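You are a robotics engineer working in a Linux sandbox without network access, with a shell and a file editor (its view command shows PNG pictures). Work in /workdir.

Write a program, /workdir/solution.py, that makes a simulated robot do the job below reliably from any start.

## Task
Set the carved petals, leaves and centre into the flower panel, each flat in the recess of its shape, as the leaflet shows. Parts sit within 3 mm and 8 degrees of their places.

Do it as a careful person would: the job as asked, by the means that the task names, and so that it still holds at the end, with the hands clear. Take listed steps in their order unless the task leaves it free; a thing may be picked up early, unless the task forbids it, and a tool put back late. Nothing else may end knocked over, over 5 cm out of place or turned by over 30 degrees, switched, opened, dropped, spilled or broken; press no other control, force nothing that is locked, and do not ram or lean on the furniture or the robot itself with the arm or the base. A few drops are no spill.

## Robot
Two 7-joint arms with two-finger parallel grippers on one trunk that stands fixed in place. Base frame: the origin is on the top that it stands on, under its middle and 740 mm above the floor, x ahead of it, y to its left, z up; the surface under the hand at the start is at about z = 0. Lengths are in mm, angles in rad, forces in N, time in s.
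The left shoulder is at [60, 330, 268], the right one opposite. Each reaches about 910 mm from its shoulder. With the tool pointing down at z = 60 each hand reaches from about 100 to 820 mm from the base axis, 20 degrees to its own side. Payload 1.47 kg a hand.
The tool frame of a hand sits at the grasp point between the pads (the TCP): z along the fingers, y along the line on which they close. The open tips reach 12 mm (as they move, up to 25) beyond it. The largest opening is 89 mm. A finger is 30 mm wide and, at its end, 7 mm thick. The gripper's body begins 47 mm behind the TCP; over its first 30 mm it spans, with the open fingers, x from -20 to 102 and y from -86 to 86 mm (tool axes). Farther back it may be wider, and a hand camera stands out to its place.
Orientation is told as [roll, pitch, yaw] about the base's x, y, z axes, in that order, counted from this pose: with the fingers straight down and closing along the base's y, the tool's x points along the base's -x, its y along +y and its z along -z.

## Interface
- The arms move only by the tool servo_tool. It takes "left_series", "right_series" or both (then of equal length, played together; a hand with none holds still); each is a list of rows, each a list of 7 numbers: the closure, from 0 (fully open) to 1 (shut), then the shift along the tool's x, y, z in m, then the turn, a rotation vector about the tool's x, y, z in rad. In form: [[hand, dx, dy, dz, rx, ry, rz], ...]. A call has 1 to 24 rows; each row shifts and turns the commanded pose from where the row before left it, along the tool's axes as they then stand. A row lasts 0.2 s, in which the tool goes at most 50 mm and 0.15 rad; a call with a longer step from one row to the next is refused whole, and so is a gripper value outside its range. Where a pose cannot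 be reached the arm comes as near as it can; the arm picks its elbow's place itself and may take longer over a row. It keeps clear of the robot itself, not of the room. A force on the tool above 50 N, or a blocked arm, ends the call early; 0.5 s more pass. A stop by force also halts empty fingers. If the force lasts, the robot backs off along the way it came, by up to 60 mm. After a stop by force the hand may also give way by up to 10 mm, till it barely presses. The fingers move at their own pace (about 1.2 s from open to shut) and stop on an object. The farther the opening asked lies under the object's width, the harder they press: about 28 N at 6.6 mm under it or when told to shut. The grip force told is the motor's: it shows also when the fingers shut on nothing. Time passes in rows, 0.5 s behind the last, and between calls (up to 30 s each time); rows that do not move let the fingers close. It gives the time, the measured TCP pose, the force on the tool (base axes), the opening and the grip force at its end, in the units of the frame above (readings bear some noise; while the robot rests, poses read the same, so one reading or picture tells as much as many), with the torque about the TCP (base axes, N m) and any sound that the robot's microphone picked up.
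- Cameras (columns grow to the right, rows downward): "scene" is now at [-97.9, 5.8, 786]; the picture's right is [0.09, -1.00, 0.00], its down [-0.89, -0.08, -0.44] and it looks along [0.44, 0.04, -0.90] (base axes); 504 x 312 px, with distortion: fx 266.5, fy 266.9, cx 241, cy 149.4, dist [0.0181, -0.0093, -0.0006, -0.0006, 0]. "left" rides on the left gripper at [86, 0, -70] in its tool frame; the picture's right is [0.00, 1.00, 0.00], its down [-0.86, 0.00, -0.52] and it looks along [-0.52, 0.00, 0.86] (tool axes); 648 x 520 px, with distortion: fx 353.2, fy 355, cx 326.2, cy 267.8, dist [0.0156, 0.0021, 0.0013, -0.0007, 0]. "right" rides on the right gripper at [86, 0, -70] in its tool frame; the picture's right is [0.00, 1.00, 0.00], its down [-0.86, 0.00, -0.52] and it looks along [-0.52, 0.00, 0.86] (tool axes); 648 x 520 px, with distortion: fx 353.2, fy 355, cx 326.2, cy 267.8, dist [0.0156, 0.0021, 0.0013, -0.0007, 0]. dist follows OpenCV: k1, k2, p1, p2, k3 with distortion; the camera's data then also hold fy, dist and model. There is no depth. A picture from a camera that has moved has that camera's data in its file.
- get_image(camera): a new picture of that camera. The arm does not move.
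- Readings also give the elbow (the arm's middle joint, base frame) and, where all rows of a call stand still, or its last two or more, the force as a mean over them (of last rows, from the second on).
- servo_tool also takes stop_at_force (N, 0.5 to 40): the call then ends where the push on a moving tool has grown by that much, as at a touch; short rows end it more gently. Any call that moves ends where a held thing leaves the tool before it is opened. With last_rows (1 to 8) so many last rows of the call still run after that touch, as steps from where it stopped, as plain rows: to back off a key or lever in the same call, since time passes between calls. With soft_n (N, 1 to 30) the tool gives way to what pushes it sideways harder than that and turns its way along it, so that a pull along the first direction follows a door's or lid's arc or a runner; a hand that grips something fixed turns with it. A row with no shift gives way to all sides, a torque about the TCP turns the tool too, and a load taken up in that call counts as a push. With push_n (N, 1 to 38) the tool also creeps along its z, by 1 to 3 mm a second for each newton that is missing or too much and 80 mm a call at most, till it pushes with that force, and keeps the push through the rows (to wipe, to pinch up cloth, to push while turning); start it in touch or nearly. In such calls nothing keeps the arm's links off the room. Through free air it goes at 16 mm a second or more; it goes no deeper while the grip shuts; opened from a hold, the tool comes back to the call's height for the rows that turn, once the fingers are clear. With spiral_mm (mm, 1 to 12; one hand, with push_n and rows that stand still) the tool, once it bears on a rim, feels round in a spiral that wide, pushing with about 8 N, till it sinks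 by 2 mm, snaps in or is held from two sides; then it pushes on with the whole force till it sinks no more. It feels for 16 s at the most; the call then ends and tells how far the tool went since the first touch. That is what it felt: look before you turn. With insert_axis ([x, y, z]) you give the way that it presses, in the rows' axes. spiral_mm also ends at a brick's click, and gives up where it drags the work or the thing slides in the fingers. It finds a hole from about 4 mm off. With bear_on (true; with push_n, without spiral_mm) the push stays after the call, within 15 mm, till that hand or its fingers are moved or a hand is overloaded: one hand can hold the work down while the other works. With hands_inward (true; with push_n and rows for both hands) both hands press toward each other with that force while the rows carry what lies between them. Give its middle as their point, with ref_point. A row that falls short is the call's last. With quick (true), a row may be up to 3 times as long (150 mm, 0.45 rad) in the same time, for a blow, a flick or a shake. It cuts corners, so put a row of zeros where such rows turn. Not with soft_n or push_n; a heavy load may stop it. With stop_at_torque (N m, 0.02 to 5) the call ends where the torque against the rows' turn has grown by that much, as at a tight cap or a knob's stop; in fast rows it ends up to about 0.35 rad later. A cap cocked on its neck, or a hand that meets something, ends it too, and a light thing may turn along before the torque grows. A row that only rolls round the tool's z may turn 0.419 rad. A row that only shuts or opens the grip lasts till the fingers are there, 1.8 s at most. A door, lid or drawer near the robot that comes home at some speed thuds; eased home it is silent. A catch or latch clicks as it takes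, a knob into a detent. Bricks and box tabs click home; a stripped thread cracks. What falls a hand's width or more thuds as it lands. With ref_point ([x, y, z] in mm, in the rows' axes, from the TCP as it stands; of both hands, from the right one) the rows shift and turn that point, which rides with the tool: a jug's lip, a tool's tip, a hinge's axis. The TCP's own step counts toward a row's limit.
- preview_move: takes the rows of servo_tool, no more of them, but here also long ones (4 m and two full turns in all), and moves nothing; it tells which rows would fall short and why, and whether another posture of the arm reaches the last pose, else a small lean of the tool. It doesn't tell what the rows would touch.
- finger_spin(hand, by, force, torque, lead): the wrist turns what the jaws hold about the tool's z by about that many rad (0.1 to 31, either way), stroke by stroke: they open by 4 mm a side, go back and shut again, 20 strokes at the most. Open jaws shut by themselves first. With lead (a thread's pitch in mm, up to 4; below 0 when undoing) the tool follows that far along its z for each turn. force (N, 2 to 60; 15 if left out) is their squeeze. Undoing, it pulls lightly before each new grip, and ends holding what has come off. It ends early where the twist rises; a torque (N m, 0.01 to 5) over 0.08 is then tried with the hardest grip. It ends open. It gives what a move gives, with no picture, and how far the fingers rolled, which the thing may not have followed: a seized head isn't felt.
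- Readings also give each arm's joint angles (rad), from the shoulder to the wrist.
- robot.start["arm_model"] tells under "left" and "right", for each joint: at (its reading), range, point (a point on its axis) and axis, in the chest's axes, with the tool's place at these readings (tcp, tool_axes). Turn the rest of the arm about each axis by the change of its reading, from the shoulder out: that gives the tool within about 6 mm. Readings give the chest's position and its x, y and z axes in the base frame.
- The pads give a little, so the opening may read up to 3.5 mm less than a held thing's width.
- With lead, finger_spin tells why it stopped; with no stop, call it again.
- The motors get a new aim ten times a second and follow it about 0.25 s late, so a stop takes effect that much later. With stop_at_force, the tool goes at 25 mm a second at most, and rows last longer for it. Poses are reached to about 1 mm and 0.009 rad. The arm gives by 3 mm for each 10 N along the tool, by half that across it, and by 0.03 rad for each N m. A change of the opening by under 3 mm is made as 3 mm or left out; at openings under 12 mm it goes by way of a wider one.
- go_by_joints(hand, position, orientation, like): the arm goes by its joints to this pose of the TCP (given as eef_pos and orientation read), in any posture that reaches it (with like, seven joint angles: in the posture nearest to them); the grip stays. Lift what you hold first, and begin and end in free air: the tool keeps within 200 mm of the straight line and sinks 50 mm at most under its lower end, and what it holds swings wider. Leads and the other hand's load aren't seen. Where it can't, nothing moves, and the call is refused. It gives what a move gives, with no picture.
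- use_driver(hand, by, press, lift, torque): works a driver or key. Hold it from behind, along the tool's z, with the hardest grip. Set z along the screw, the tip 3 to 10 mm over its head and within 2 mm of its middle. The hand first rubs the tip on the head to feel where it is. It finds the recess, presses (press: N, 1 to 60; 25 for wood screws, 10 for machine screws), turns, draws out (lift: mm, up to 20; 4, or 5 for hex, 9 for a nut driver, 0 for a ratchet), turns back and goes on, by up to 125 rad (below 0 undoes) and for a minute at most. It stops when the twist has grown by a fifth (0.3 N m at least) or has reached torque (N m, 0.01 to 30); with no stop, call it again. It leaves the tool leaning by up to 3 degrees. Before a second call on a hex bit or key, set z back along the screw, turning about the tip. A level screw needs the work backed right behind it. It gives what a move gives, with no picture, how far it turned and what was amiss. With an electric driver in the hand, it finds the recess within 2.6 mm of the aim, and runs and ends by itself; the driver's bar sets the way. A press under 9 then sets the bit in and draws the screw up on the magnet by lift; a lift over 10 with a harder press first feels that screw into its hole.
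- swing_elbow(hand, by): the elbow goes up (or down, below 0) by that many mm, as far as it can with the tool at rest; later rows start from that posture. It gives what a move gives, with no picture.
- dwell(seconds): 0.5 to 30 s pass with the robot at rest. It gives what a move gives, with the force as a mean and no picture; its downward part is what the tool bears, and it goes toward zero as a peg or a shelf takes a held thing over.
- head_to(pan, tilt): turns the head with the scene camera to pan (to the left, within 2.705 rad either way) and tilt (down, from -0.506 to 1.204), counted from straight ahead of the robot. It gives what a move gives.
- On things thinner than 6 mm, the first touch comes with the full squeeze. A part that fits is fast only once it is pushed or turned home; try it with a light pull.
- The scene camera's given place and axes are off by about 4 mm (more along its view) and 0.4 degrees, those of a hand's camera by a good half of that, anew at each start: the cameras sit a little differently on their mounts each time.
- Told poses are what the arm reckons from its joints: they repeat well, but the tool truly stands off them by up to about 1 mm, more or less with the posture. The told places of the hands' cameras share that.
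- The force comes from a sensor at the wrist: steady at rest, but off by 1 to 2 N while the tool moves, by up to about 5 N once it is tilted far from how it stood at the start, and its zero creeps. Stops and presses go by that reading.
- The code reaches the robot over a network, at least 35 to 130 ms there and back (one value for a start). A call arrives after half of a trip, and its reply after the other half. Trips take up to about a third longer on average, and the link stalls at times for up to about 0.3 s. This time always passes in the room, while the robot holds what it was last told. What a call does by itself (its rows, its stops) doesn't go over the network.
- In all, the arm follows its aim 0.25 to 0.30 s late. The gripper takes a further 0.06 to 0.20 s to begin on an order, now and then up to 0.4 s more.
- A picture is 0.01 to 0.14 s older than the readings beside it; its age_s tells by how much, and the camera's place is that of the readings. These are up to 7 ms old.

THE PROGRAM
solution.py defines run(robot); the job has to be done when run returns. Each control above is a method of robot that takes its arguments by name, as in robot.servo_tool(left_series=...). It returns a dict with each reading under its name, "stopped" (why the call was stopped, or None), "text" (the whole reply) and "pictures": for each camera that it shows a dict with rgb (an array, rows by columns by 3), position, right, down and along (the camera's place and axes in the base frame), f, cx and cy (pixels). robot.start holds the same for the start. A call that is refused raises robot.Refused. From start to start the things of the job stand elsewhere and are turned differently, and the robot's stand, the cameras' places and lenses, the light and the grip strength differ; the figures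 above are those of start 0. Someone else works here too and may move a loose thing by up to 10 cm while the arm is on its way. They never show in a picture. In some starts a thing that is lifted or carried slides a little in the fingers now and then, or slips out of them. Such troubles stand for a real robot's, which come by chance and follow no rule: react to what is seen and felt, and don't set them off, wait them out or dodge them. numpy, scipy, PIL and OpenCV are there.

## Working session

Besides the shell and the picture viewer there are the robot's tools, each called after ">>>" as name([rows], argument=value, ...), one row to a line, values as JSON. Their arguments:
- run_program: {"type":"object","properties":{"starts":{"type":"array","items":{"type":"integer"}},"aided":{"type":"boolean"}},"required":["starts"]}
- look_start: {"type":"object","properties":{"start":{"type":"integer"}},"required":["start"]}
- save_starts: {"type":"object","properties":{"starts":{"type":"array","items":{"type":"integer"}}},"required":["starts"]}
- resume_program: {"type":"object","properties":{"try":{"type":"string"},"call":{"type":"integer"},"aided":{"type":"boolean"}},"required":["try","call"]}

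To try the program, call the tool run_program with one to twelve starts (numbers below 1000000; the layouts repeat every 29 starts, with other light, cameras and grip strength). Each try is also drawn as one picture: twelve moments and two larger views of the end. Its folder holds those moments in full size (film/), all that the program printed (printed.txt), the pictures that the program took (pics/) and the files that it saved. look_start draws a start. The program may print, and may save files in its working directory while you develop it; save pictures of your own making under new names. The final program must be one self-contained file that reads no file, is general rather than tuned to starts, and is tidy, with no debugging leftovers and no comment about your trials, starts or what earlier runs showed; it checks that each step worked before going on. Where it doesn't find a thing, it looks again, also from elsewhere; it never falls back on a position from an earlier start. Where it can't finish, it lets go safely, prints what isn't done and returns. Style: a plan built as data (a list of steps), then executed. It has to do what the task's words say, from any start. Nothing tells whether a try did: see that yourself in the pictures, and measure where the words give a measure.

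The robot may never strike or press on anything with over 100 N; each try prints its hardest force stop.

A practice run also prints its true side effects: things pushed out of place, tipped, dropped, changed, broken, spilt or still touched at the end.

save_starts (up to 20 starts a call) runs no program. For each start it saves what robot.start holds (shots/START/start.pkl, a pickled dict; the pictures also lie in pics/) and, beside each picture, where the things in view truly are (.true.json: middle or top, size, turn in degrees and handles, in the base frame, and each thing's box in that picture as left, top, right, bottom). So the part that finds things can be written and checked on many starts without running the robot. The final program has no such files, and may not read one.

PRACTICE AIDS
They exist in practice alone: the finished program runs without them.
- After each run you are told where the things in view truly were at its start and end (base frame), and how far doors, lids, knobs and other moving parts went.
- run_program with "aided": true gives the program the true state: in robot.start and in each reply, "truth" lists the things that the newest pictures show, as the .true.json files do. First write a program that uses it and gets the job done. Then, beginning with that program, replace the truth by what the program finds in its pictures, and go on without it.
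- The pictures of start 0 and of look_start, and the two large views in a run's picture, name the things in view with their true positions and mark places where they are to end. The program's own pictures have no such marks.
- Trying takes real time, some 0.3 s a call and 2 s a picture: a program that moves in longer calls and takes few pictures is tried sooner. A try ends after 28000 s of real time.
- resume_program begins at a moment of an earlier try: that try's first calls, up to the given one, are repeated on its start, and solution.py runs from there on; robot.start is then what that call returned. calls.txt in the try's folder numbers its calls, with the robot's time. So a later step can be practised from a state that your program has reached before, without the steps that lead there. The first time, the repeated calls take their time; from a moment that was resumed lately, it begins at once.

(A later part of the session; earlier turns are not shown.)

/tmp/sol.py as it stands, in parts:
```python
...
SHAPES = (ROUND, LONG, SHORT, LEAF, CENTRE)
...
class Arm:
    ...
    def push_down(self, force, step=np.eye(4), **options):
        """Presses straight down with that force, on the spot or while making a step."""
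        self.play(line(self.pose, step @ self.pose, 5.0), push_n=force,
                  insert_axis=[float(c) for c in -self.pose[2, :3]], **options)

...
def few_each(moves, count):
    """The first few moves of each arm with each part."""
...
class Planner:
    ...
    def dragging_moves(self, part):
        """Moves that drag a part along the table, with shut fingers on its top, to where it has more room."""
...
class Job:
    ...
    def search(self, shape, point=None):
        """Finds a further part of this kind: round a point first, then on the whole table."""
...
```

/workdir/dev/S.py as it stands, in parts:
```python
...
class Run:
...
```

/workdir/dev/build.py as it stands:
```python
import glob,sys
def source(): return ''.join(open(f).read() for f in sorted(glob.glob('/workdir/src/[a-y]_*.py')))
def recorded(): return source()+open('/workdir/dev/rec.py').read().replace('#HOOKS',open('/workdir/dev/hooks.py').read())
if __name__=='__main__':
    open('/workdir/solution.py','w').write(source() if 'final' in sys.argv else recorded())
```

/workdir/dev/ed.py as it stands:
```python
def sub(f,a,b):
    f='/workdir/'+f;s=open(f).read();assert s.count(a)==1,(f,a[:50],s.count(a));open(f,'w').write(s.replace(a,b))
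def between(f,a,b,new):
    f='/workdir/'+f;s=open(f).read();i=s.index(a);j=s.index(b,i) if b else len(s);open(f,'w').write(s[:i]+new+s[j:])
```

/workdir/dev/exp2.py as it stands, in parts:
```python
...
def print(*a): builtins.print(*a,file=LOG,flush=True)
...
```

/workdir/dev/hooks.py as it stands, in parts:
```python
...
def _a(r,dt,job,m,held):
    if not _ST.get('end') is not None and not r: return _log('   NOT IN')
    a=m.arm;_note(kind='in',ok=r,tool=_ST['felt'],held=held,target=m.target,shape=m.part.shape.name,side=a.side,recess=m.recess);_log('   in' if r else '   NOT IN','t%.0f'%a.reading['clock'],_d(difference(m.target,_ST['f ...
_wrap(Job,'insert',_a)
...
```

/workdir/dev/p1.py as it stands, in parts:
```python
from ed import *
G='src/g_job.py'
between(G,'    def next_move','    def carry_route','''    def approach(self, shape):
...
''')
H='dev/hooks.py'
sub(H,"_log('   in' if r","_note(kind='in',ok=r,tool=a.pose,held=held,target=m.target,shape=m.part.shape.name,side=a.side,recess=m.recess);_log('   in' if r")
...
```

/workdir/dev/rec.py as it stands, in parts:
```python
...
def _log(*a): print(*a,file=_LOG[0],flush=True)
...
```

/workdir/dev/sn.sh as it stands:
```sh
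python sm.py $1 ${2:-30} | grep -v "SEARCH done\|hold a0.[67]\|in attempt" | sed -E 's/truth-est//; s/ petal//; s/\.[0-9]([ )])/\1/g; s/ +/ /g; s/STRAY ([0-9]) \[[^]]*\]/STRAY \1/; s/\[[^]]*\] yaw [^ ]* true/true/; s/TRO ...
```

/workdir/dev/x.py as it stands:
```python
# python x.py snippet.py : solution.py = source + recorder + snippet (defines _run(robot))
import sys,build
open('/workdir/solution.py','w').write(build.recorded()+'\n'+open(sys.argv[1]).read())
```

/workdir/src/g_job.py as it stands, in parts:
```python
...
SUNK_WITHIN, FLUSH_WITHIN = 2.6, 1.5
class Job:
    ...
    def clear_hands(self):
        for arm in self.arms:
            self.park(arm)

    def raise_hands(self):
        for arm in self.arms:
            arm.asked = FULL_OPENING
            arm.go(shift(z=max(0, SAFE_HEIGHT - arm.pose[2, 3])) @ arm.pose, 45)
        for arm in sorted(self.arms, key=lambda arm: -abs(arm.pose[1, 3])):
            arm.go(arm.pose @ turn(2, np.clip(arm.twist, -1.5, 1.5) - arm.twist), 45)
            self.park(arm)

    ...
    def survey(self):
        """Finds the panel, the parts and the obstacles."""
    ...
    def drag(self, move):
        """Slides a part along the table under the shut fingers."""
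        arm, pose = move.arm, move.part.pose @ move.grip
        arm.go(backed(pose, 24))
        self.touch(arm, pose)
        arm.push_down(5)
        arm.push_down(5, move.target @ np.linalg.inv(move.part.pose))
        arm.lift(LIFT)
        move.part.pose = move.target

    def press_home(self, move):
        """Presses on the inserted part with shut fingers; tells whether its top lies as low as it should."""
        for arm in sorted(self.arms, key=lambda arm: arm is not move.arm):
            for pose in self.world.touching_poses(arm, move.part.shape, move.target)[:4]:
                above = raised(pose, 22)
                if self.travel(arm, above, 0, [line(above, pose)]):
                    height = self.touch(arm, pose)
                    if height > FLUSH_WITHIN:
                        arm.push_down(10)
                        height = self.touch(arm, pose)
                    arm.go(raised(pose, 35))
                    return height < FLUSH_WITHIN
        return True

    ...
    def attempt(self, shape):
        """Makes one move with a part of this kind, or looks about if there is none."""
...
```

```bash
cd /workdir/dev; bash sn.sh 027 30; cat ../runs/027*/printed.txt
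```

```text
== 027_start61 in 19 spirals 17 previews 0 moves 23 t 898
MOVE left leaf (458 114 0 y-128 t0) -> 17 w36 o43 lean [ 0. -20.]/-20
 NOT IN
 SET ASIDE (460 -296 0 y143 t0) (5s)
MOVE right centre (351 156 0 y0 t0) -> 18 w33 o51 lean [0. 0.]/0
 NOT IN
 SET ASIDE (465 -300 0 y0 t0) (4s)
== 027_start66 in 19 spirals 8 previews 0 moves 27 t 1112
MOVE left round (208 -235 0 y-109 t0) -> (464 -103 0 y130 t0) w25 o44 lean [0. 0.]/0
 STRAY 3 (489 -75 12 y104 t91) q 0.91 true 90
MOVE right round (489 -75 12 y104 t91) -> (462 -306 8 y136 t43) w29 o47 lean [-0. 55.]/-20
 #247 pick_up the fingers do not hold the round as they should
 STRAY 3 (474 -69 12 y71 t89) q 0.92 true 90
MOVE right round (474 -69 12 y71 t89) -> (476 -300 13 y-116 t83) w28 o46 lean [ 0. -28.]/-35
 STRAY 3 (474 -299 13 y-92 t90) q 0.95 true 90
MOVE left round (474 -299 13 y-92 t90) -> (460 -298 6 y21 t32) w23 o42 lean [ 0. 30.]/-28
 STRAY 3 (451 -297 0 y19 t0) q 0.95 true 0
== 027_start67 in 19 spirals 15 previews 0 moves 27 t 1165
MOVE right round (422 -512 0 y129 t0) -> 4 w23 o41 lean [0. 0.]/0
 #64 pick_up the fingers do not hold the round as they should
 STRAY 3 (423 -461 0 y126 t0) q 0.95 true 0
MOVE right long (170 21 0 y178 t0) -> 10 w32 o50 lean [0. 0.]/0
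 NOT IN
 SET ASIDE (431 116 0 y-135 t0) (5s)
MOVE left long (312 163 0 y-1 t0) -> 11 w32 o50 lean [0. 0.]/0
 UNSEATED long h 1 [-1 -0 -0.3] yaw 0 tilt 0
 SET ASIDE (334 178 0 y-15 t0) (4s)
MOVE left long (334 178 0 y-15 t0) -> 10 w32 o50 lean [0. 0.]/0
 UNSEATED long h 1 [-0. 0 -0.3] yaw 1 tilt 0
 SET ASIDE (334 178 0 y-15 t0) (4s)
MOVE left long (333 178 0 y-15 t0) -> 8 w32 o50 lean [0. 0.]/0
 UNSEATED long h 1 [-1 -0 -0.3] yaw 0 tilt 0
 SET ASIDE (439 118 0 y-15 t0) (4s)
== 027_start68 in 19 spirals 4 previews 1 moves 23 t 835
MOVE right round (165 -89 0 y144 t0) -> (388 -269 0 y144 t0) w23 o41 lean [0. 0.]/0
 #207 pick_up the fingers met something beside a round
 STRAY 3 (164 -89 0 y171 t0) q 0.88 true 0
== 027_start69 in 19 spirals 7 previews 1 moves 24 t 880
MOVE left long (415 59 0 y-178 t0) -> 10 w32 o50 lean [ 0. -0.]/0
 #368 pick_up the fingers do not hold the long as they should
 STRAY 3 (493 90 -0 y-166 t1) q 0.87 true 0
== 027_start70 in 19 spirals 5 previews 0 moves 23 t 762
MOVE left round (322 -198 0 y-61 t0) -> 1 w23 o41 lean [0. 0.]/0
 hold a0.35 [0 0 0 | 0 0 0.0] w 22 [ 1 -0 0.2] yaw -47 tilt 0
 SET ASIDE (135 -16 0 y-52 t0) (4s)
MOVE left long (487 355 0 y8 t0) -> 11 w32 o50 lean [0. 0.]/0
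 hold a0.45 [0 0 0 | 0 0 0.0] w 32 [-0 0 -2.7] yaw 0 tilt 9
 SET ASIDE (136 -19 0 y-74 t0) (4s)
```

```bash
cd /workdir/dev; cat > t_.py <<'E'
import glob,re,numpy as np
for d in sorted(glob.glob('/workdir/runs/02[5-7]*')):
    L=open(d+'/log.txt').read().split('\n');H={'left':[],'right':[]}
    for l in L:
        m=re.search(r'MOVE (left|right)',l)
        if m: side=m.group(1)
        m=re.match(r'   (press|UNSEATED) (\w)\w+.* h (\S+)',l)
        if m: H[side].append(m.group(2)+m.group(3)+('!' if m.group(1)!='press' else ''))
    print(d[14:],'L',*H['left'],'R',*H['right'])
E
python t_.py | sed 's/0\././g'; grep -A5 "MOVE left leaf (458\|MOVE right centre (35" ../runs/027_start61/log.txt | cut -c1-170;  grep "   in t" ../runs/027_start61/log.txt | cut -c1-70 | head -0; grep "went since" ../runs/027_start61/log.txt | sed 's/.*the \(.\).* touch:/\1/' | tr -d "'\n"; echo;  grep "went since" ../runs/027_start67/log.txt | sed 's/.*the \(.\).* touch:/\1/' | tr -d "'\n"
```

```text
025_start47 L l.6 l.6 s.7 s.8 s.6 l.5 l-.0 R r.2 r.2 r.2 r.4 r.4 r.2 r.4 r.1 l1.1 l1.3 s1.1 l5.0! c.5
025_start52 L l.6 s.3 s.4 l-.1 R r-.4 r-.3 r-.2 r-.3 r-.3 r-.4 r-.4 r-.1 l.7 l.6 l.7 s.8 s.5 l.2 c.1
025_start53 L r-1.0 r-1.0 l-.1 l-.2 l.1 l-.0 s-.0 s-.0 s.1 s-.0 l-.4 R r-.1 r.2 r.0 r-.1 r-.1 r5.2! r-.1 l.2 c.3
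025_start54 L l5.1! l.5 l.6 s.5 s.2 s.4 l.3 c-.0 R r-.4 r-.4 r-.5 r-.3 r-.5 r-.6 r-.3 r-.5 l.5 l.4 s.5 l.2
025_start55 L r-.3 r-.3 r-.5 l.9 l.8 l.4 s.2 s.8 s.5 l.1 R r-.3 r-.5 r-.3 r-.3 r-.3 l.6 s.5 l.1 c.1
025_start56 L r-.3 l.5 l.7 l4.7! s.2 s.4 s.3 R r-.5 r-.5 r-.4 r-.3 r-.3 r-.2 r-.3 l.5 l.5 s.7 l-.1 l-.0 c.1
025_start57 L r-.5 l.4 l.5 l.6 l.3 s.5 s.5 R r-.3 r-.5 r-.3 r-.3 r-.4 r-.4 r-.4 s.5 s.6 l-.1 l-.1 c-.0
025_start58 L l.5 l.6 l.3 l.4 s.6 s.7 s.5 s.6 l-.0 l.1 R r-.5 r-.3 r-.5 r-.5 r-.3 r-.6 r-.4 r-.2 c-.2
025_start59 L r-.3 l.4 l.5 s.7 s.5 s.6 l.1 l-.0 c-.1 R r-.6 r-.5 r-.3 r-.5 r-.3 r-.4 r-.4 l.5 l.6 s.5
025_start60 L l.6 l.7 l.8 l5.0! l.8 s.6 s.7 s.8 l.1 l.1 c.4 R r-.3 r-.4 r-.2 r-.4 r-.3 r-.3 r-.3 r-.3 s.5
025_start61 L R r-.1 r-.2 r-.2 r-.2 r-.1 r-.2 r.0
025_start64 L r-.3 r-.3 r-.4 r-.4 r-.3 l.4 l.4 l.5 s.6 s.5 s.3 s.6 l-.1 c.1 R r-.7 r-.8 r-.9 l-.0 l-.6
026_start43 L r-.4 r-.5 r-.3 r-.4 r-.6 l.7 l.4 l.3 l.5 s.6 s.3 s.2 l.1 l-.1 c.1 R r-.6 r-.3 r-.1 s.4
026_start61 L R r-.3 r-.2 r.1 r-.2 r-.1 r.1 r-.1
026_start62 L r-.5 l.6 l.4 l.6 l.6 s.6 s.7 s.6 s.7 R r-.7 r-.6 r-.6 r-.6 r-.6 r-.6 r-.7 l-.2 l-.4 c-.1
026_start63 L r-.5 r-.3 r-.6 r-.4 l.4 l.3 l.4 l.3 s.6 s.3 s.3 s.3 l-.1 c-.1 R r-.3 r-.3 r-.3 r-.3 l.1
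026_start65 L r-.4 r-.4 r-.5 r-.4 l.4 l.6 l.8 s.6 s.5 l.1 R r-.3 r-.4 r-.5 r-.1 l.5 s.7 s.4 l.3 c.2
026_start66 L l.5 l.6 R r-.4 r-.5 r-.3 r-.5 r-.6 r-.3 r-.4 r-.5 l.6 l.2 s.5 s.3 s.5 s.1 l.2 l-.0 c-.1
026_start67 L l1.9! l1.4 l-.8 l1.4 s1.1 s1.0 l.9 R r-.2 r-.3 r-.3 r-.4 r-.3 r-.2 r-.5 r-.3 l.6 s.8 s.9 l.1 c.2
026_start68 L r-.5 r-.5 r4.6! r4.1! l.7 l.5 l.2 s.5 s.6 s.3 s.6 R r-.3 r-.3 r-.3 r-.1 r4.8! r-.1 r-.2 l.4 l-.0 l.2 c.2
027_start61 L r.0 l.7 l.8 l.8 l.7 s.8 s.6 s.8 R r-.3 r.1 r-.1 r.0 r-.2 r-.1 r.0 s.9 l.5 l.3 c.3
027_start66 L l.6 l.3 l.6 s.3 l-.0 R r-.6 r-.5 r-.5 r-.6 r-.6 r-.6 r-.4 r-.6 l.4 s.5 s.7 s.5 l-.1 c-.0
027_start67 L l1.6! l1.6! l1.4 l1.7! l1.4 l1.4 s1.1 s1.4 s1.2 s1.5 l.6 R r-.4 r-.2 r-.2 r-.3 r-.2 r-.2 r-.3 r-.3 l.5 l-.0 c.4
027_start68 L r-.3 r-.3 r-.3 r-.3 l.6 l.5 l.5 s.6 s.6 s.5 s.4 R r-.2 r-.1 r-.5 r-.3 l.7 l.2 l.2 c.2
027_start69 L r-.6 l.3 l.3 l.3 s.3 s.4 s.4 s.5 l-.4 R r.0 r-.2 r-.2 r.0 r-.1 r-.1 r.1 l.8 l.4 c.2
027_start70 L r-.2 r-.2 r-.2 l.6 l.6 s.9 s.9 s.7 R r.0 r.2 r.1 r.1 r.1 l1.2 l.9 s1.0 l.3 l.9 c.3
#471 t756 MOVE left leaf (458.2 114.7 0.0 y-128.4 t0.0) -> 17 w36.2 o43 lean [  0. -20.]/-20 twist 1.13 j3 0.49 (1s)
   seen a0.99 
   hold a0.99 [0.3 -0.2 0.0 | 0.0 -0.0 -0.6] w 36.1 
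  #483 t779  ['the left tool went since the first touch: [-8.0, -0.9, -0.2]']
   NOT IN
   SET ASIDE (460.6 -296.8 0.0 y143.9 t0.0) (5s)
--
#518 t840 MOVE right centre (351.5 156.1 0.0 y0.0 t0.0) -> 18 w33.2 o51 lean [0. 0.]/0 twist 1.51 j3 0.56 (3s)
   seen a0.99 
   hold a0.95 [-0.4 -0.1 0.0 | -0.0 -0.0 0.2] w 32.7 
  #530 t864  ['the right tool went since the first touch: [-1.5, 1.3, 0.3]']
   NOT IN
   SET ASIDE (465.0 -300.0 0.0 y0.0 t0.0) (4s)
f [-1.8, 0.2, -5.8]]f [-0.6, 0.2, -0.1]]f [-0.4, 1.2, -5.2]]f [-0.5, 0.3, -5.6]]f [-1.4, -0.4, -5.7]]f [-0.5, -0.6, -5.2]]f [-0.9, 2.9, -5.3]]f [-1.7, 1.5, -4.6]]f [0.0, 1.6, -4.5]]f [2.3, 3.0, -5.9]]f [-1.1, 0.8, -4.8]]f [-1.1, 1.5, -4.2]]f [-0.5, 1.2, -5.0]]f [-1.9, 1.0, -5.7]]f [-0.4, -0.8, -5.1]]f [-8.0, -0.9, -0.2]]f [-0.9, 0.5, -3.1]]f [-1.5, 1.3, 0.3]]f [-2.6, 0.7, -5.6]]
f [-2.3, -0.4, -5.7]]f [-2.3, -0.6, -6.1]]f [-1.5, -0.2, -5.3]]f [-1.7, 1.4, -5.5]]f [-1.3, -0.4, -0.7]]f [0.2, 1.3, -4.5]]f [-1.1, -1.1, -4.4]]f [-1.0, 1.5, -4.3]]f [-2.8, -0.3, -5.6]]f [-0.6, 1.1, -5.2]]f [-1.5, 1.5, 0.0]]f [-2.2, 1.2, -5.8]]f [-2.6, 0.6, -5.4]]f [0.1, -1.5, -4.9]]f [0.3, -0.1, -2.4]]f [-0.3, 0.3, -5.2]]
```

```bash
cd /workdir/dev; cat > e_.py <<'E'
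from ed import *
sub('src/g_job.py','return height < FLUSH_WITHIN','return height < SUNK_WITHIN')
s=open('hooks.py').read()
s=s.replace("    if not _ST.get('end') is not None and not r: return _log('   NOT IN')\n","    if 'felt' not in _ST: return _log('   NOT IN')\n")
open('hooks.py','w').write(s)
E
python e_.py; cat > dragx.py <<'E'
def _run(robot):
    job=Job(robot);job.raise_hands();job.survey();w=job.world
    for shape in SHAPES:
        part=[p for p in w.loose if p.shape is shape][0]
        w.moves=lambda s:few_each(w.dragging_moves(part),8)
        try: job.attempt(shape)
        except Trouble as t: _log('T',t)
    job.clear_hands()
E
python x.py dragx.py
```

```text
(no output)
```

>>> run_program(starts=[61,68], aided=true)

```text
start 61: the program ran to its end; ended at 415 s after 235 calls; force stops 1, the hardest at 50 N; side effects: none; picture: runs/028_start61/film.png
truly, at the start (base frame, mm): round petal middle [301.0, -366.0, 10.0], turned -34.0 degrees; round petal middle [459.0, -164.0, 10.0], turned 82.0 degrees; round petal middle [447.0, -44.0, 10.0], turned 13.0 degrees; round petal middle [357.0, -350.0, 10.0], turned 53.0 degrees; round petal middle [228.0, -355.0, 10.0], turned 114.0 degrees; round petal middle [138.0, -99.0, 10.0], turned 109.0 degrees; round petal middle [533.0, -387.0, 10.0], turned 129.0 degrees; round petal middle [568.0, -312.0, 10.0], turned 31.0 degrees; long petal middle [205.0, 344.0, 8.0], turned -151.0 degrees; long petal middle [297.0, 262.0, 8.0], turned 120.0 degrees; long petal middle [401.0, 323.0, 8.0], turned 25.0 degrees; long petal middle [484.0, 291.0, 8.0], turned -154.0 degrees; short petal middle [159.0, 249.0, 8.0], turned -153.0 degrees; short petal middle [430.0, 439.0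, 8.0], turned 26.0 degrees; short petal middle [170.0, 89.0, 8.0], turned 45.0 degrees; short petal middle [291.0, 430.0, 8.0], turned 128.0 degrees
truly, at the end (base frame, mm): round petal middle [301.0, -366.0, 10.0], turned -34.0 degrees; round petal middle [459.0, -164.0, 10.0], turned 82.0 degrees; round petal middle [457.0, -69.0, 11.0], turned 19.0 degrees; round petal middle [357.0, -350.0, 10.0], turned 53.0 degrees; round petal middle [228.0, -355.0, 10.0], turned 114.0 degrees; round petal middle [138.0, -99.0, 10.0], turned 109.0 degrees; round petal middle [533.0, -387.0, 10.0], turned 129.0 degrees; round petal middle [568.0, -312.0, 10.0], turned 31.0 degrees; long petal middle [205.0, 344.0, 8.0], turned -151.0 degrees; long petal middle [300.0, 261.0, 8.0], turned 120.0 degrees; long petal middle [401.0, 323.0, 8.0], turned 25.0 degrees; long petal middle [484.0, 291.0, 8.0], turned -154.0 degrees; short petal middle [160.0, 243.0, 8.0], turned -154.0 degrees; short petal middle [430.0, 439.0, 8.0], turned 26.0 degrees; short petal middle [170.0, 89.0, 8.0], turned 45.0 degrees; short petal middle [291.0, 430.0, 8.0], turned 128.0 degrees

start 68: the program ran to its end; ended at 391 s after 222 calls; force stops 1, the hardest at 50 N; side effects: none; picture: runs/028_start68/film.png
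truly, at the start (base frame, mm): round petal middle [289.0, -340.0, 10.0], turned 97.0 degrees; round petal middle [386.0, -280.0, 10.0], turned -78.0 degrees; round petal middle [186.0, -372.0, 10.0], turned 0.0 degrees; round petal middle [424.0, -14.0, 10.0], turned 26.0 degrees; round petal middle [496.0, -263.0, 10.0], turned 110.0 degrees; round petal middle [381.0, -377.0, 10.0], turned 180.0 degrees; round petal middle [165.0, -88.0, 10.0], turned 171.0 degrees; round petal middle [226.0, -288.0, 10.0], turned 25.0 degrees; long petal middle [280.0, 305.0, 8.0], turned 165.0 degrees; long petal middle [330.0, 438.0, 8.0], turned 17.0 degrees; long petal middle [442.0, 311.0, 8.0], turned -156.0 degrees; long petal middle [429.0, 234.0, 8.0], turned -68.0 degrees; short petal middle [87.0, 50.0, 8.0], turned 128.0 degrees; short petal middle [404.0, 437.0, 8.0], turned 98.0 degrees; short petal middle [198.0, 345.0, 8.0], turned 23.0 degrees; short petal middle [517.0, 343.0, 8.0], turned -36.0 degrees
truly, at the end (base frame, mm): round petal middle [289.0, -340.0, 10.0], turned 97.0 degrees; round petal middle [386.0, -280.0, 10.0], turned -78.0 degrees; round petal middle [186.0, -372.0, 10.0], turned 0.0 degrees; round petal middle [424.0, -24.0, 10.0], turned 29.0 degrees; round petal middle [496.0, -263.0, 10.0], turned 110.0 degrees; round petal middle [381.0, -377.0, 10.0], turned 180.0 degrees; round petal middle [165.0, -88.0, 10.0], turned 171.0 degrees; round petal middle [226.0, -288.0, 10.0], turned 25.0 degrees; long petal middle [280.0, 305.0, 8.0], turned 165.0 degrees; long petal middle [330.0, 438.0, 8.0], turned 17.0 degrees; long petal middle [442.0, 311.0, 8.0], turned -156.0 degrees; long petal middle [383.0, 209.0, 8.0], turned -69.0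 degrees; short petal middle [88.0, 48.0, 8.0], turned 128.0 degrees; short petal middle [404.0, 437.0, 8.0], turned 98.0 degrees; short petal middle [198.0, 345.0, 8.0], turned 23.0 degrees; short petal middle [517.0, 343.0, 8.0], turned -36.0 degrees
```

```bash
cd /workdir/dev; cut -c1-250 ../runs/028_start61/log.txt | grep -v "panel fit\|SEARCH\|PREVIEW" | head -40; export OMP_NUM_THREADS=1 OPENBLAS_NUM_THREADS=1; cat > t_.py <<'E'
from S import *
for run in ('028_start61','028_start68'):
  R=Run(run)
  for n,(name,k,r) in enumerate(R.calls):
    if name=='servo_tool' and 'push_n' in k:
        h='left' if 'left_series' in k else 'right'
        print(n,len(k[h+'_series']),np.sum(k[h+'_series'],0)[1:4]*1000,np.array(r[h+'_eef_pos'])-R.calls[n-1][2][h+'_eef_pos'],r[h+'_force'],(r['stopped'] or '')[:70],'%.1f'%(r['clock']-R.calls[n-1][2]['clock']))
E
python t_.py
```

```text
survey 55s panel (324.5 -50.0 0.0 y0.0 t0.0) [8, 4, 4, 2, 1] 18 ['[1.1 -1.0 -1.4 | 0.1 -0.1 0.0]', '[-1.0 -0.2 -3.9 | -0.1 -0.2 0.1]'] t 101.2
#62 t127 MOVE left round petal (447.6 -43.4 0.0 y11.6 t0.0) -> (464.8 -85.0 0.0 y11.6 t0.0) w0.0 o0 lean [  0. -10.]/-10 twist 1.81 j3 0.49 (6s)
   STRAY 3 [456. -68.  10.] (453.4 -58.5 11.8 y20.0 t91.5) q 0.91 truth-est [ 0.1 -0.8 -0.5] yaw -1.0 true 90
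#97 t191 MOVE left long petal (297.8 262.0 0.0 y120.5 t0.0) -> (339.3 244.8 0.0 y120.5 t0.0) w0.0 o0 lean [0. 0.]/0 twist 0.84 j3 0.14 (3s)
  #103 t198 stopped in row 4 (left hand): the force on the tool passed its limit at 50 N (the readings are from after the stop); the commanded pose is now the measured one []
   STRAY 3 [300. 264.  10.] (300.5 260.6 0.1 y120.4 t1.5) q 0.95 truth-est [-0.5  0.2 -0.2] yaw -0.4 true 0
#125 t232 MOVE left short petal (158.7 246.9 0.0 y-155.4 t0.0) -> (190.6 215.0 0.0 y-155.4 t0.0) w0.0 o0 lean [  0. -35.]/-35 twist -0.13 j3 0.11 (2s)
   STRAY 3 [160. 244.  10.] (159.3 243.2 0.5 y-154.0 t1.9) q 0.98 truth-est [ 1.  -0.3 -0.6] yaw -0.0 true 0
#167 t289 MOVE left leaf (456.9 115.7 0.0 y-128.4 t0.0) -> (474.1 74.2 0.0 y-128.4 t0.0) w0.0 o0 lean [ -0. -28.]/-28 twist 0.95 j3 0.56 (5s)
   STRAY 3 [480. 100.  20.] (472.8 89.9 0.5 y-130.7 t0.4) q 0.89 
#206 t368 MOVE left centre (351.5 156.3 0.0 y0.0 t0.0) -> (378.3 221.0 0.0 y0.0 t0.0) w0.0 o0 lean [0. 0.]/0 twist -0.33 j3 0.62 (5s)
   STRAY 3 [352. 156.  30.] (352.4 158.7 0.2 y-65.2 t0.7) q 0.90 
67 2 [0. 0. 0.] [0.2 0.  0. ] [-0.4, 2.4, 5.7]  1.0
68 11 [ -8.32 -44.2    1.44] [ 15.4 -41.2  -3.7] [0.3, 0.2, 0.0]  2.8
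102 2 [-0.  0.  0.] [ 0.4  0.4 -0.1] [-3.0, -0.9, 8.5]  1.1
103 11 [ 35.74 -27.34  -0.24] [ 4.5 -2.7  0. ] [-0.2, 0.0, -0.2] stopped in row 4 (left hand): the force on the tool passed its limit a 1.3
130 2 [0. 0. 0.] [0. 0. 0.] [-1.6, 0.6, 8.0]  1.0
131 10 [ 28.23  28.84 -19.91] [ 31.2 -31.3  -1.9] [-0.2, 0.1, -0.1]  2.6
172 2 [0. 0. 0.] [ 0.2 -0.2  0. ] [-3.0, 3.6, 9.2]  1.0
173 11 [ 19.16 -39.4  -10.27] [ 18.  -41.1   1.2] [-0.4, 2.4, 5.6]  2.8
211 2 [ 0.  0. -0.] [ 0.2 -0.1  0. ] [-1.2, 2.2, 8.1]  1.1
212 15 [ 26.56 -64.77   0.18] [ 26.4  65.  -17.1] [0.0, 0.0, 0.0]  3.6
66 2 [-0.  0.  0.] [-0.5 -0.4 -0.1] [-1.1, 0.7, 5.6]  1.0
67 11 [ 20.5  -40.06   0.12] [ -1.4 -45.   -1.4] [-0.5, 0.1, 0.0]  2.8
101 2 [ 0. -0.  0.] [ 0.2  0.2 -4.5] [0.0, -0.2, -0.2]  1.0
102 11 [ 31.89 -31.75  -0.1 ] [-39.9  17.3  -6.7] [2.6, -0.8, 4.7]  2.8
132 2 [0. 0. 0.] [ 0.  -0.1 -0.1] [-1.1, 2.6, 6.3]  1.0
133 10 [27.77 35.07 -4.87] [ 1.7 -1.8  0. ] [-0.3, 0.4, 0.4] stopped in row 4 (left hand): the force on the tool passed its limit a 1.2
166 2 [0. 0. 0.] [ 0.2 -0.1 -0.1] [-1.4, 2.5, 7.0]  1.0
167 10 [-26.32  36.5    0.26] [16.4 41.8 -0.1] [-1.6, -1.8, 5.8]  2.6
197 2 [ 0.  0. -0.] [ 0.3 -0.1  0. ] [-1.7, 2.0, 6.7]  1.1
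198 10 [-44.36   0.12   7.57] [44.4  0.2 -3.3] [0.0, 0.2, 0.2]  2.6
```

```bash
cd /workdir/dev; cat > e_.py <<'E'
from ed import *
sub('src/g_job.py','''        arm.push_down(5)
        arm.push_down(5, move.target @ np.linalg.inv(move.part.pose))
''','''        arm.push_down(3, move.target @ np.linalg.inv(move.part.pose), stop_at_force=15)
''')
E
python e_.py; python x.py dragx.py
```

```text
(no output)
```

>>> run_program(starts=[61], aided=true)

```text
start 61: the program ran to its end; ended at 833 s after 419 calls; force stops 0; side effects: none; picture: runs/029_start61/film.png
truly, at the start (base frame, mm): round petal middle [301.0, -366.0, 10.0], turned -34.0 degrees; round petal middle [459.0, -164.0, 10.0], turned 82.0 degrees; round petal middle [447.0, -44.0, 10.0], turned 13.0 degrees; round petal middle [357.0, -350.0, 10.0], turned 53.0 degrees; round petal middle [228.0, -355.0, 10.0], turned 114.0 degrees; round petal middle [138.0, -99.0, 10.0], turned 109.0 degrees; round petal middle [533.0, -387.0, 10.0], turned 129.0 degrees; round petal middle [568.0, -312.0, 10.0], turned 31.0 degrees; long petal middle [205.0, 344.0, 8.0], turned -151.0 degrees; long petal middle [297.0, 262.0, 8.0], turned 120.0 degrees; long petal middle [401.0, 323.0, 8.0], turned 25.0 degrees; long petal middle [484.0, 291.0, 8.0], turned -154.0 degrees; short petal middle [159.0, 249.0, 8.0], turned -153.0 degrees; short petal middle [430.0, 439.0, 8.0], turned 26.0 degrees; short petal middle [170.0, 89.0, 8.0], turned 45.0 degrees; short petal middle [291.0, 430.0, 8.0], turned 128.0 degrees
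truly, at the end (base frame, mm): round petal middle [301.0, -366.0, 10.0], turned -34.0 degrees; round petal middle [459.0, -164.0, 10.0], turned 82.0 degrees; round petal middle [447.0, -44.0, 10.0], turned 13.0 degrees; round petal middle [357.0, -350.0, 10.0], turned 53.0 degrees; round petal middle [228.0, -355.0, 10.0], turned 114.0 degrees; round petal middle [138.0, -99.0, 10.0], turned 109.0 degrees; round petal middle [533.0, -387.0, 10.0], turned 129.0 degrees; round petal middle [568.0, -312.0, 10.0], turned 31.0 degrees; long petal middle [205.0, 344.0, 8.0], turned -151.0 degrees; long petal middle [297.0, 262.0, 8.0], turned 120.0 degrees; long petal middle [401.0, 323.0, 8.0], turned 25.0 degrees; long petal middle [484.0, 291.0, 8.0], turned -154.0 degrees; short petal middle [159.0, 249.0, 8.0], turned -153.0 degrees; short petal middle [430.0, 439.0, 8.0], turned 26.0 degrees; short petal middle [170.0, 89.0, 8.0], turned 45.0 degrees; short petal middle [291.0, 430.0, 8.0], turned 128.0 degrees
CRASH , in g
    try: r=f(*a,**k)
           ~^^^^^^^^
  File "solution.py", line 1438, in park
    raise Trouble(f"the {arm.side} hand cannot be raised")
<run_path>.Trouble: the left hand cannot be raised
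```

```bash
cd /workdir/dev; cut -c1-260 ../runs/029_start61/log.txt | grep -v "panel fit\|SEARCH" | head -14;  cut -c1-200 ../runs/029_start61/log.txt | grep -v "panel fit\|SEARCH\|PREVIEW" | tail -42 | head -24
```

```text
survey 47s panel (324.5 -50.1 0.0 y0.0 t0.0) [8, 4, 4, 2, 1] 18 ['[1.2 -0.7 -1.4 | 0.1 -0.0 0.0]', '[-0.5 -0.2 -3.8 | -0.1 -0.2 0.1]'] t 101.5
   NO MOVE round petal (4s) ['(460.4 -164.3 0.0 y80.7 t0.0)', '(447.2 -43.2 0.0 y13.1 t0.0)', '(357.2 -351.2 0.0 y52.0 t0.0)', '(534.1 -388.0 0.0 y125.1 t0.0)', '(137.5 -99.4 0.0 y109.7 t0.0)', '(570.6 -312.9 0.0 y31.5 t0.0)', '(301.0 -367.2 0.0 y-34.9 t0.0)',
   STRAY 3 [ 460. -164.   10.] (459.6 -162.8 0.1 y82.9 t0.7) q 0.97 truth-est [-0.4 -1.2 -0.4] yaw -0.9 true 0
   STRAY 3 [448. -44.  10.] (446.8 -42.9 0.1 y13.2 t0.3) q 0.96 truth-est [ 0.2 -1.2 -0.4] yaw -0.2 true 0
   STRAY 3 [ 356. -348.   10.] (356.9 -350.1 0.2 y53.3 t0.4) q 0.96 truth-est [ 0.2  0.1 -0.5] yaw -0.3 true 0
   STRAY 3 [ 532. -384.   10.] (534.1 -386.3 0.3 y128.6 t1.0) q 0.98 truth-est [-1.  -0.8 -0.6] yaw 0.4 true 0
   STRAY 3 [ 136. -100.   10.] (138.0 -99.7 -0.0 y110.7 t0.9) q 0.91 truth-est [-0.1  0.6 -0.3] yaw -1.7 true 0
   STRAY 3 [ 568. -312.   10.] (567.6 -310.9 1.2 y31.3 t0.7) q 0.95 truth-est [ 0.3 -1.2 -1.5] yaw -0.3 true 0
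   STRAY 3 [ 300. -368.   10.] (300.9 -366.4 0.5 y-34.5 t0.8) q 0.95 truth-est [ 0.2  0.2 -0.8] yaw 0.5 true 0
  #408 PREVIEW left hand would fall short: row 1, 2, 3, 4, 5, 6, 7, 8, 9, 10, 11, 12, 13, 14, 15, 16, 17, 18, 19, 20, 21, 22, 23, 24 (row 1: the arm would meet the other arm; short by 19.0 mm and 0.017 rad; another posture of the arm reaches the
  #409 t828  ['left hand out of reach, approached as far as the arm can: row 1 (row 1: the arm would meet the other arm; short by 9.0 mm and 0.0 rad)']
   WITHDRAW left (227.7 -334.7 163.1 y90.5 t159.6)
  #409 TROUBLE in park the left hand cannot be raised
  #409 TROUBLE in search the left hand cannot be raised
  #411 TROUBLE in park the left hand cannot be raised
  #411 TROUBLE in approach the left hand cannot be raised
  #411 TROUBLE in attempt the left hand cannot be raised
T the left hand cannot be raised
  #413 t830  ['left hand out of reach, approached as far as the arm can: row 1 (row 1: the arm would meet the other arm; short by 21.0 mm and 0.0 rad)']
   WITHDRAW left (227.7 -334.7 163.1 y90.5 t159.6)
  #413 TROUBLE in park the left hand cannot be raised
  #413 TROUBLE in approach the left hand cannot be raised
  #413 TROUBLE in attempt the left hand cannot be raised
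T the left hand cannot be raised
  #415 t831  ['left hand out of reach, approached as far as the arm can: row 1 (row 1: the arm would meet the other arm; short by 21.0 mm and 0.0 rad)']
   WITHDRAW left (227.6 -334.7 163.1 y90.5 t159.6)
  #415 TROUBLE in park the left hand cannot be raised
  #415 TROUBLE in approach the left hand cannot be raised
  #415 TROUBLE in attempt the left hand cannot be raised
T the left hand cannot be raised
  #417 t832  ['left hand out of reach, approached as far as the arm can: row 1 (row 1: the arm would meet the other arm; short by 21.0 mm and 0.0 rad)']
   WITHDRAW left (227.6 -334.7 163.1 y90.5 t159.6)
  #417 TROUBLE in park the left hand cannot be raised
  #417 TROUBLE in approach the left hand cannot be raised
  #417 TROUBLE in attempt the left hand cannot be raised
T the left hand cannot be raised
  #419 t833  ['left hand out of reach, approached as far as the arm can: row 1 (row 1: the arm would meet the other arm; short by 21.0 mm and 0.0 rad)']
   WITHDRAW left (227.6 -334.7 163.1 y90.5 t159.6)
```

```bash
cd /workdir/dev; export OMP_NUM_THREADS=1 OPENBLAS_NUM_THREADS=1; cat > t_.py <<'E'
from S import *
R=Run('029_start61')
for n in range(396,411):
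    name,k,r=R.calls[n]
    if name=='servo_tool':
        h='left' if 'left_series' in k else 'right'
        print(n,h,len(k[h+'_series']),*[(r[s+'_eef_pos'],r[s+'_elbow'],np.round(r[s+'_joint angles'],2)) for s in (h,)],r[h+'_orientation'])
    else: print(n,name,list(k),r['text'][:60] if name=='preview_move' else '')
print(r['text'] if 0 else R.calls[408][2]['text'])
r=R.calls[409][2];print(r['right_eef_pos'],r['right_elbow'],r['right_joint angles'])
E
python t_.py
```

```text
396 preview_move ['right_series'] every row is in reach
397 right 12 ([409.7, -570.2, 380.9], [64.7, -325.1, 566.0], array([-0.76, -0.17,  0.14,  1.79,  0.02,  1.52, -0.02])) [0.0, 0.004, 2.541]
398 preview_move ['left_series'] every row is in reach
399 left 23 ([251.0, -331.0, 124.1], [182.2, 96.9, 406.9], array([ 0.99,  0.93,  0.52,  1.06, -0.4 ,  1.22,  2.32])) [0.003, -0.05, -2.28]
400 get_image ['camera'] 
401 preview_move ['left_series'] every row is in reach
402 left 22 ([228.4, -342.1, 129.1], [245.1, 152.0, 418.8], array([ 0.6 ,  0.93,  0.98,  1.48, -0.8 ,  0.83, -0.01])) [0.007, 0.347, 1.424]
403 get_image ['camera'] 
404 preview_move ['left_series'] every row is in reach
405 left 24 ([243.6, -272.9, 152.6], [197.9, 183.0, 487.1], array([ 0.65,  0.6 ,  0.69,  1.66, -0.2 ,  0.83,  2.34])) [0.0, -0.279, -2.143]
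406 left 6 ([228.0, -337.8, 153.8], [164.0, 145.0, 477.0], array([ 0.95,  0.63,  0.44,  1.56, -0.26,  0.66,  3.03])) [0.002, -0.354, -1.56]
407 get_image ['camera'] 
408 preview_move ['left_series'] left hand would fall short: row 1, 2, 3, 4, 5, 6, 7, 8, 9, 1
409 left 6 ([227.7, -334.7, 163.1], [156.0, 148.0, 482.9], array([ 0.99,  0.6 ,  0.39,  1.57, -0.2 ,  0.67,  3.  ])) [0.003, -0.356, -1.562]
410 preview_move ['left_series'] left hand would fall short: row 1, 2, 3, 4, 5, 6, 7, 8, 9, 1
left hand would fall short: row 1, 2, 3, 4, 5, 6, 7, 8, 9, 10, 11, 12, 13, 14, 15, 16, 17, 18, 19, 20, 21, 22, 23, 24 (row 1: the arm would meet the other arm; short by 19.0 mm and 0.017 rad; another posture of the arm reaches the last pose)
[409.3, -569.5, 380.9] [64.7, -325.1, 566.0] [-0.754, -0.176, 0.136, 1.791, 0.023, 1.522, -0.021]
```

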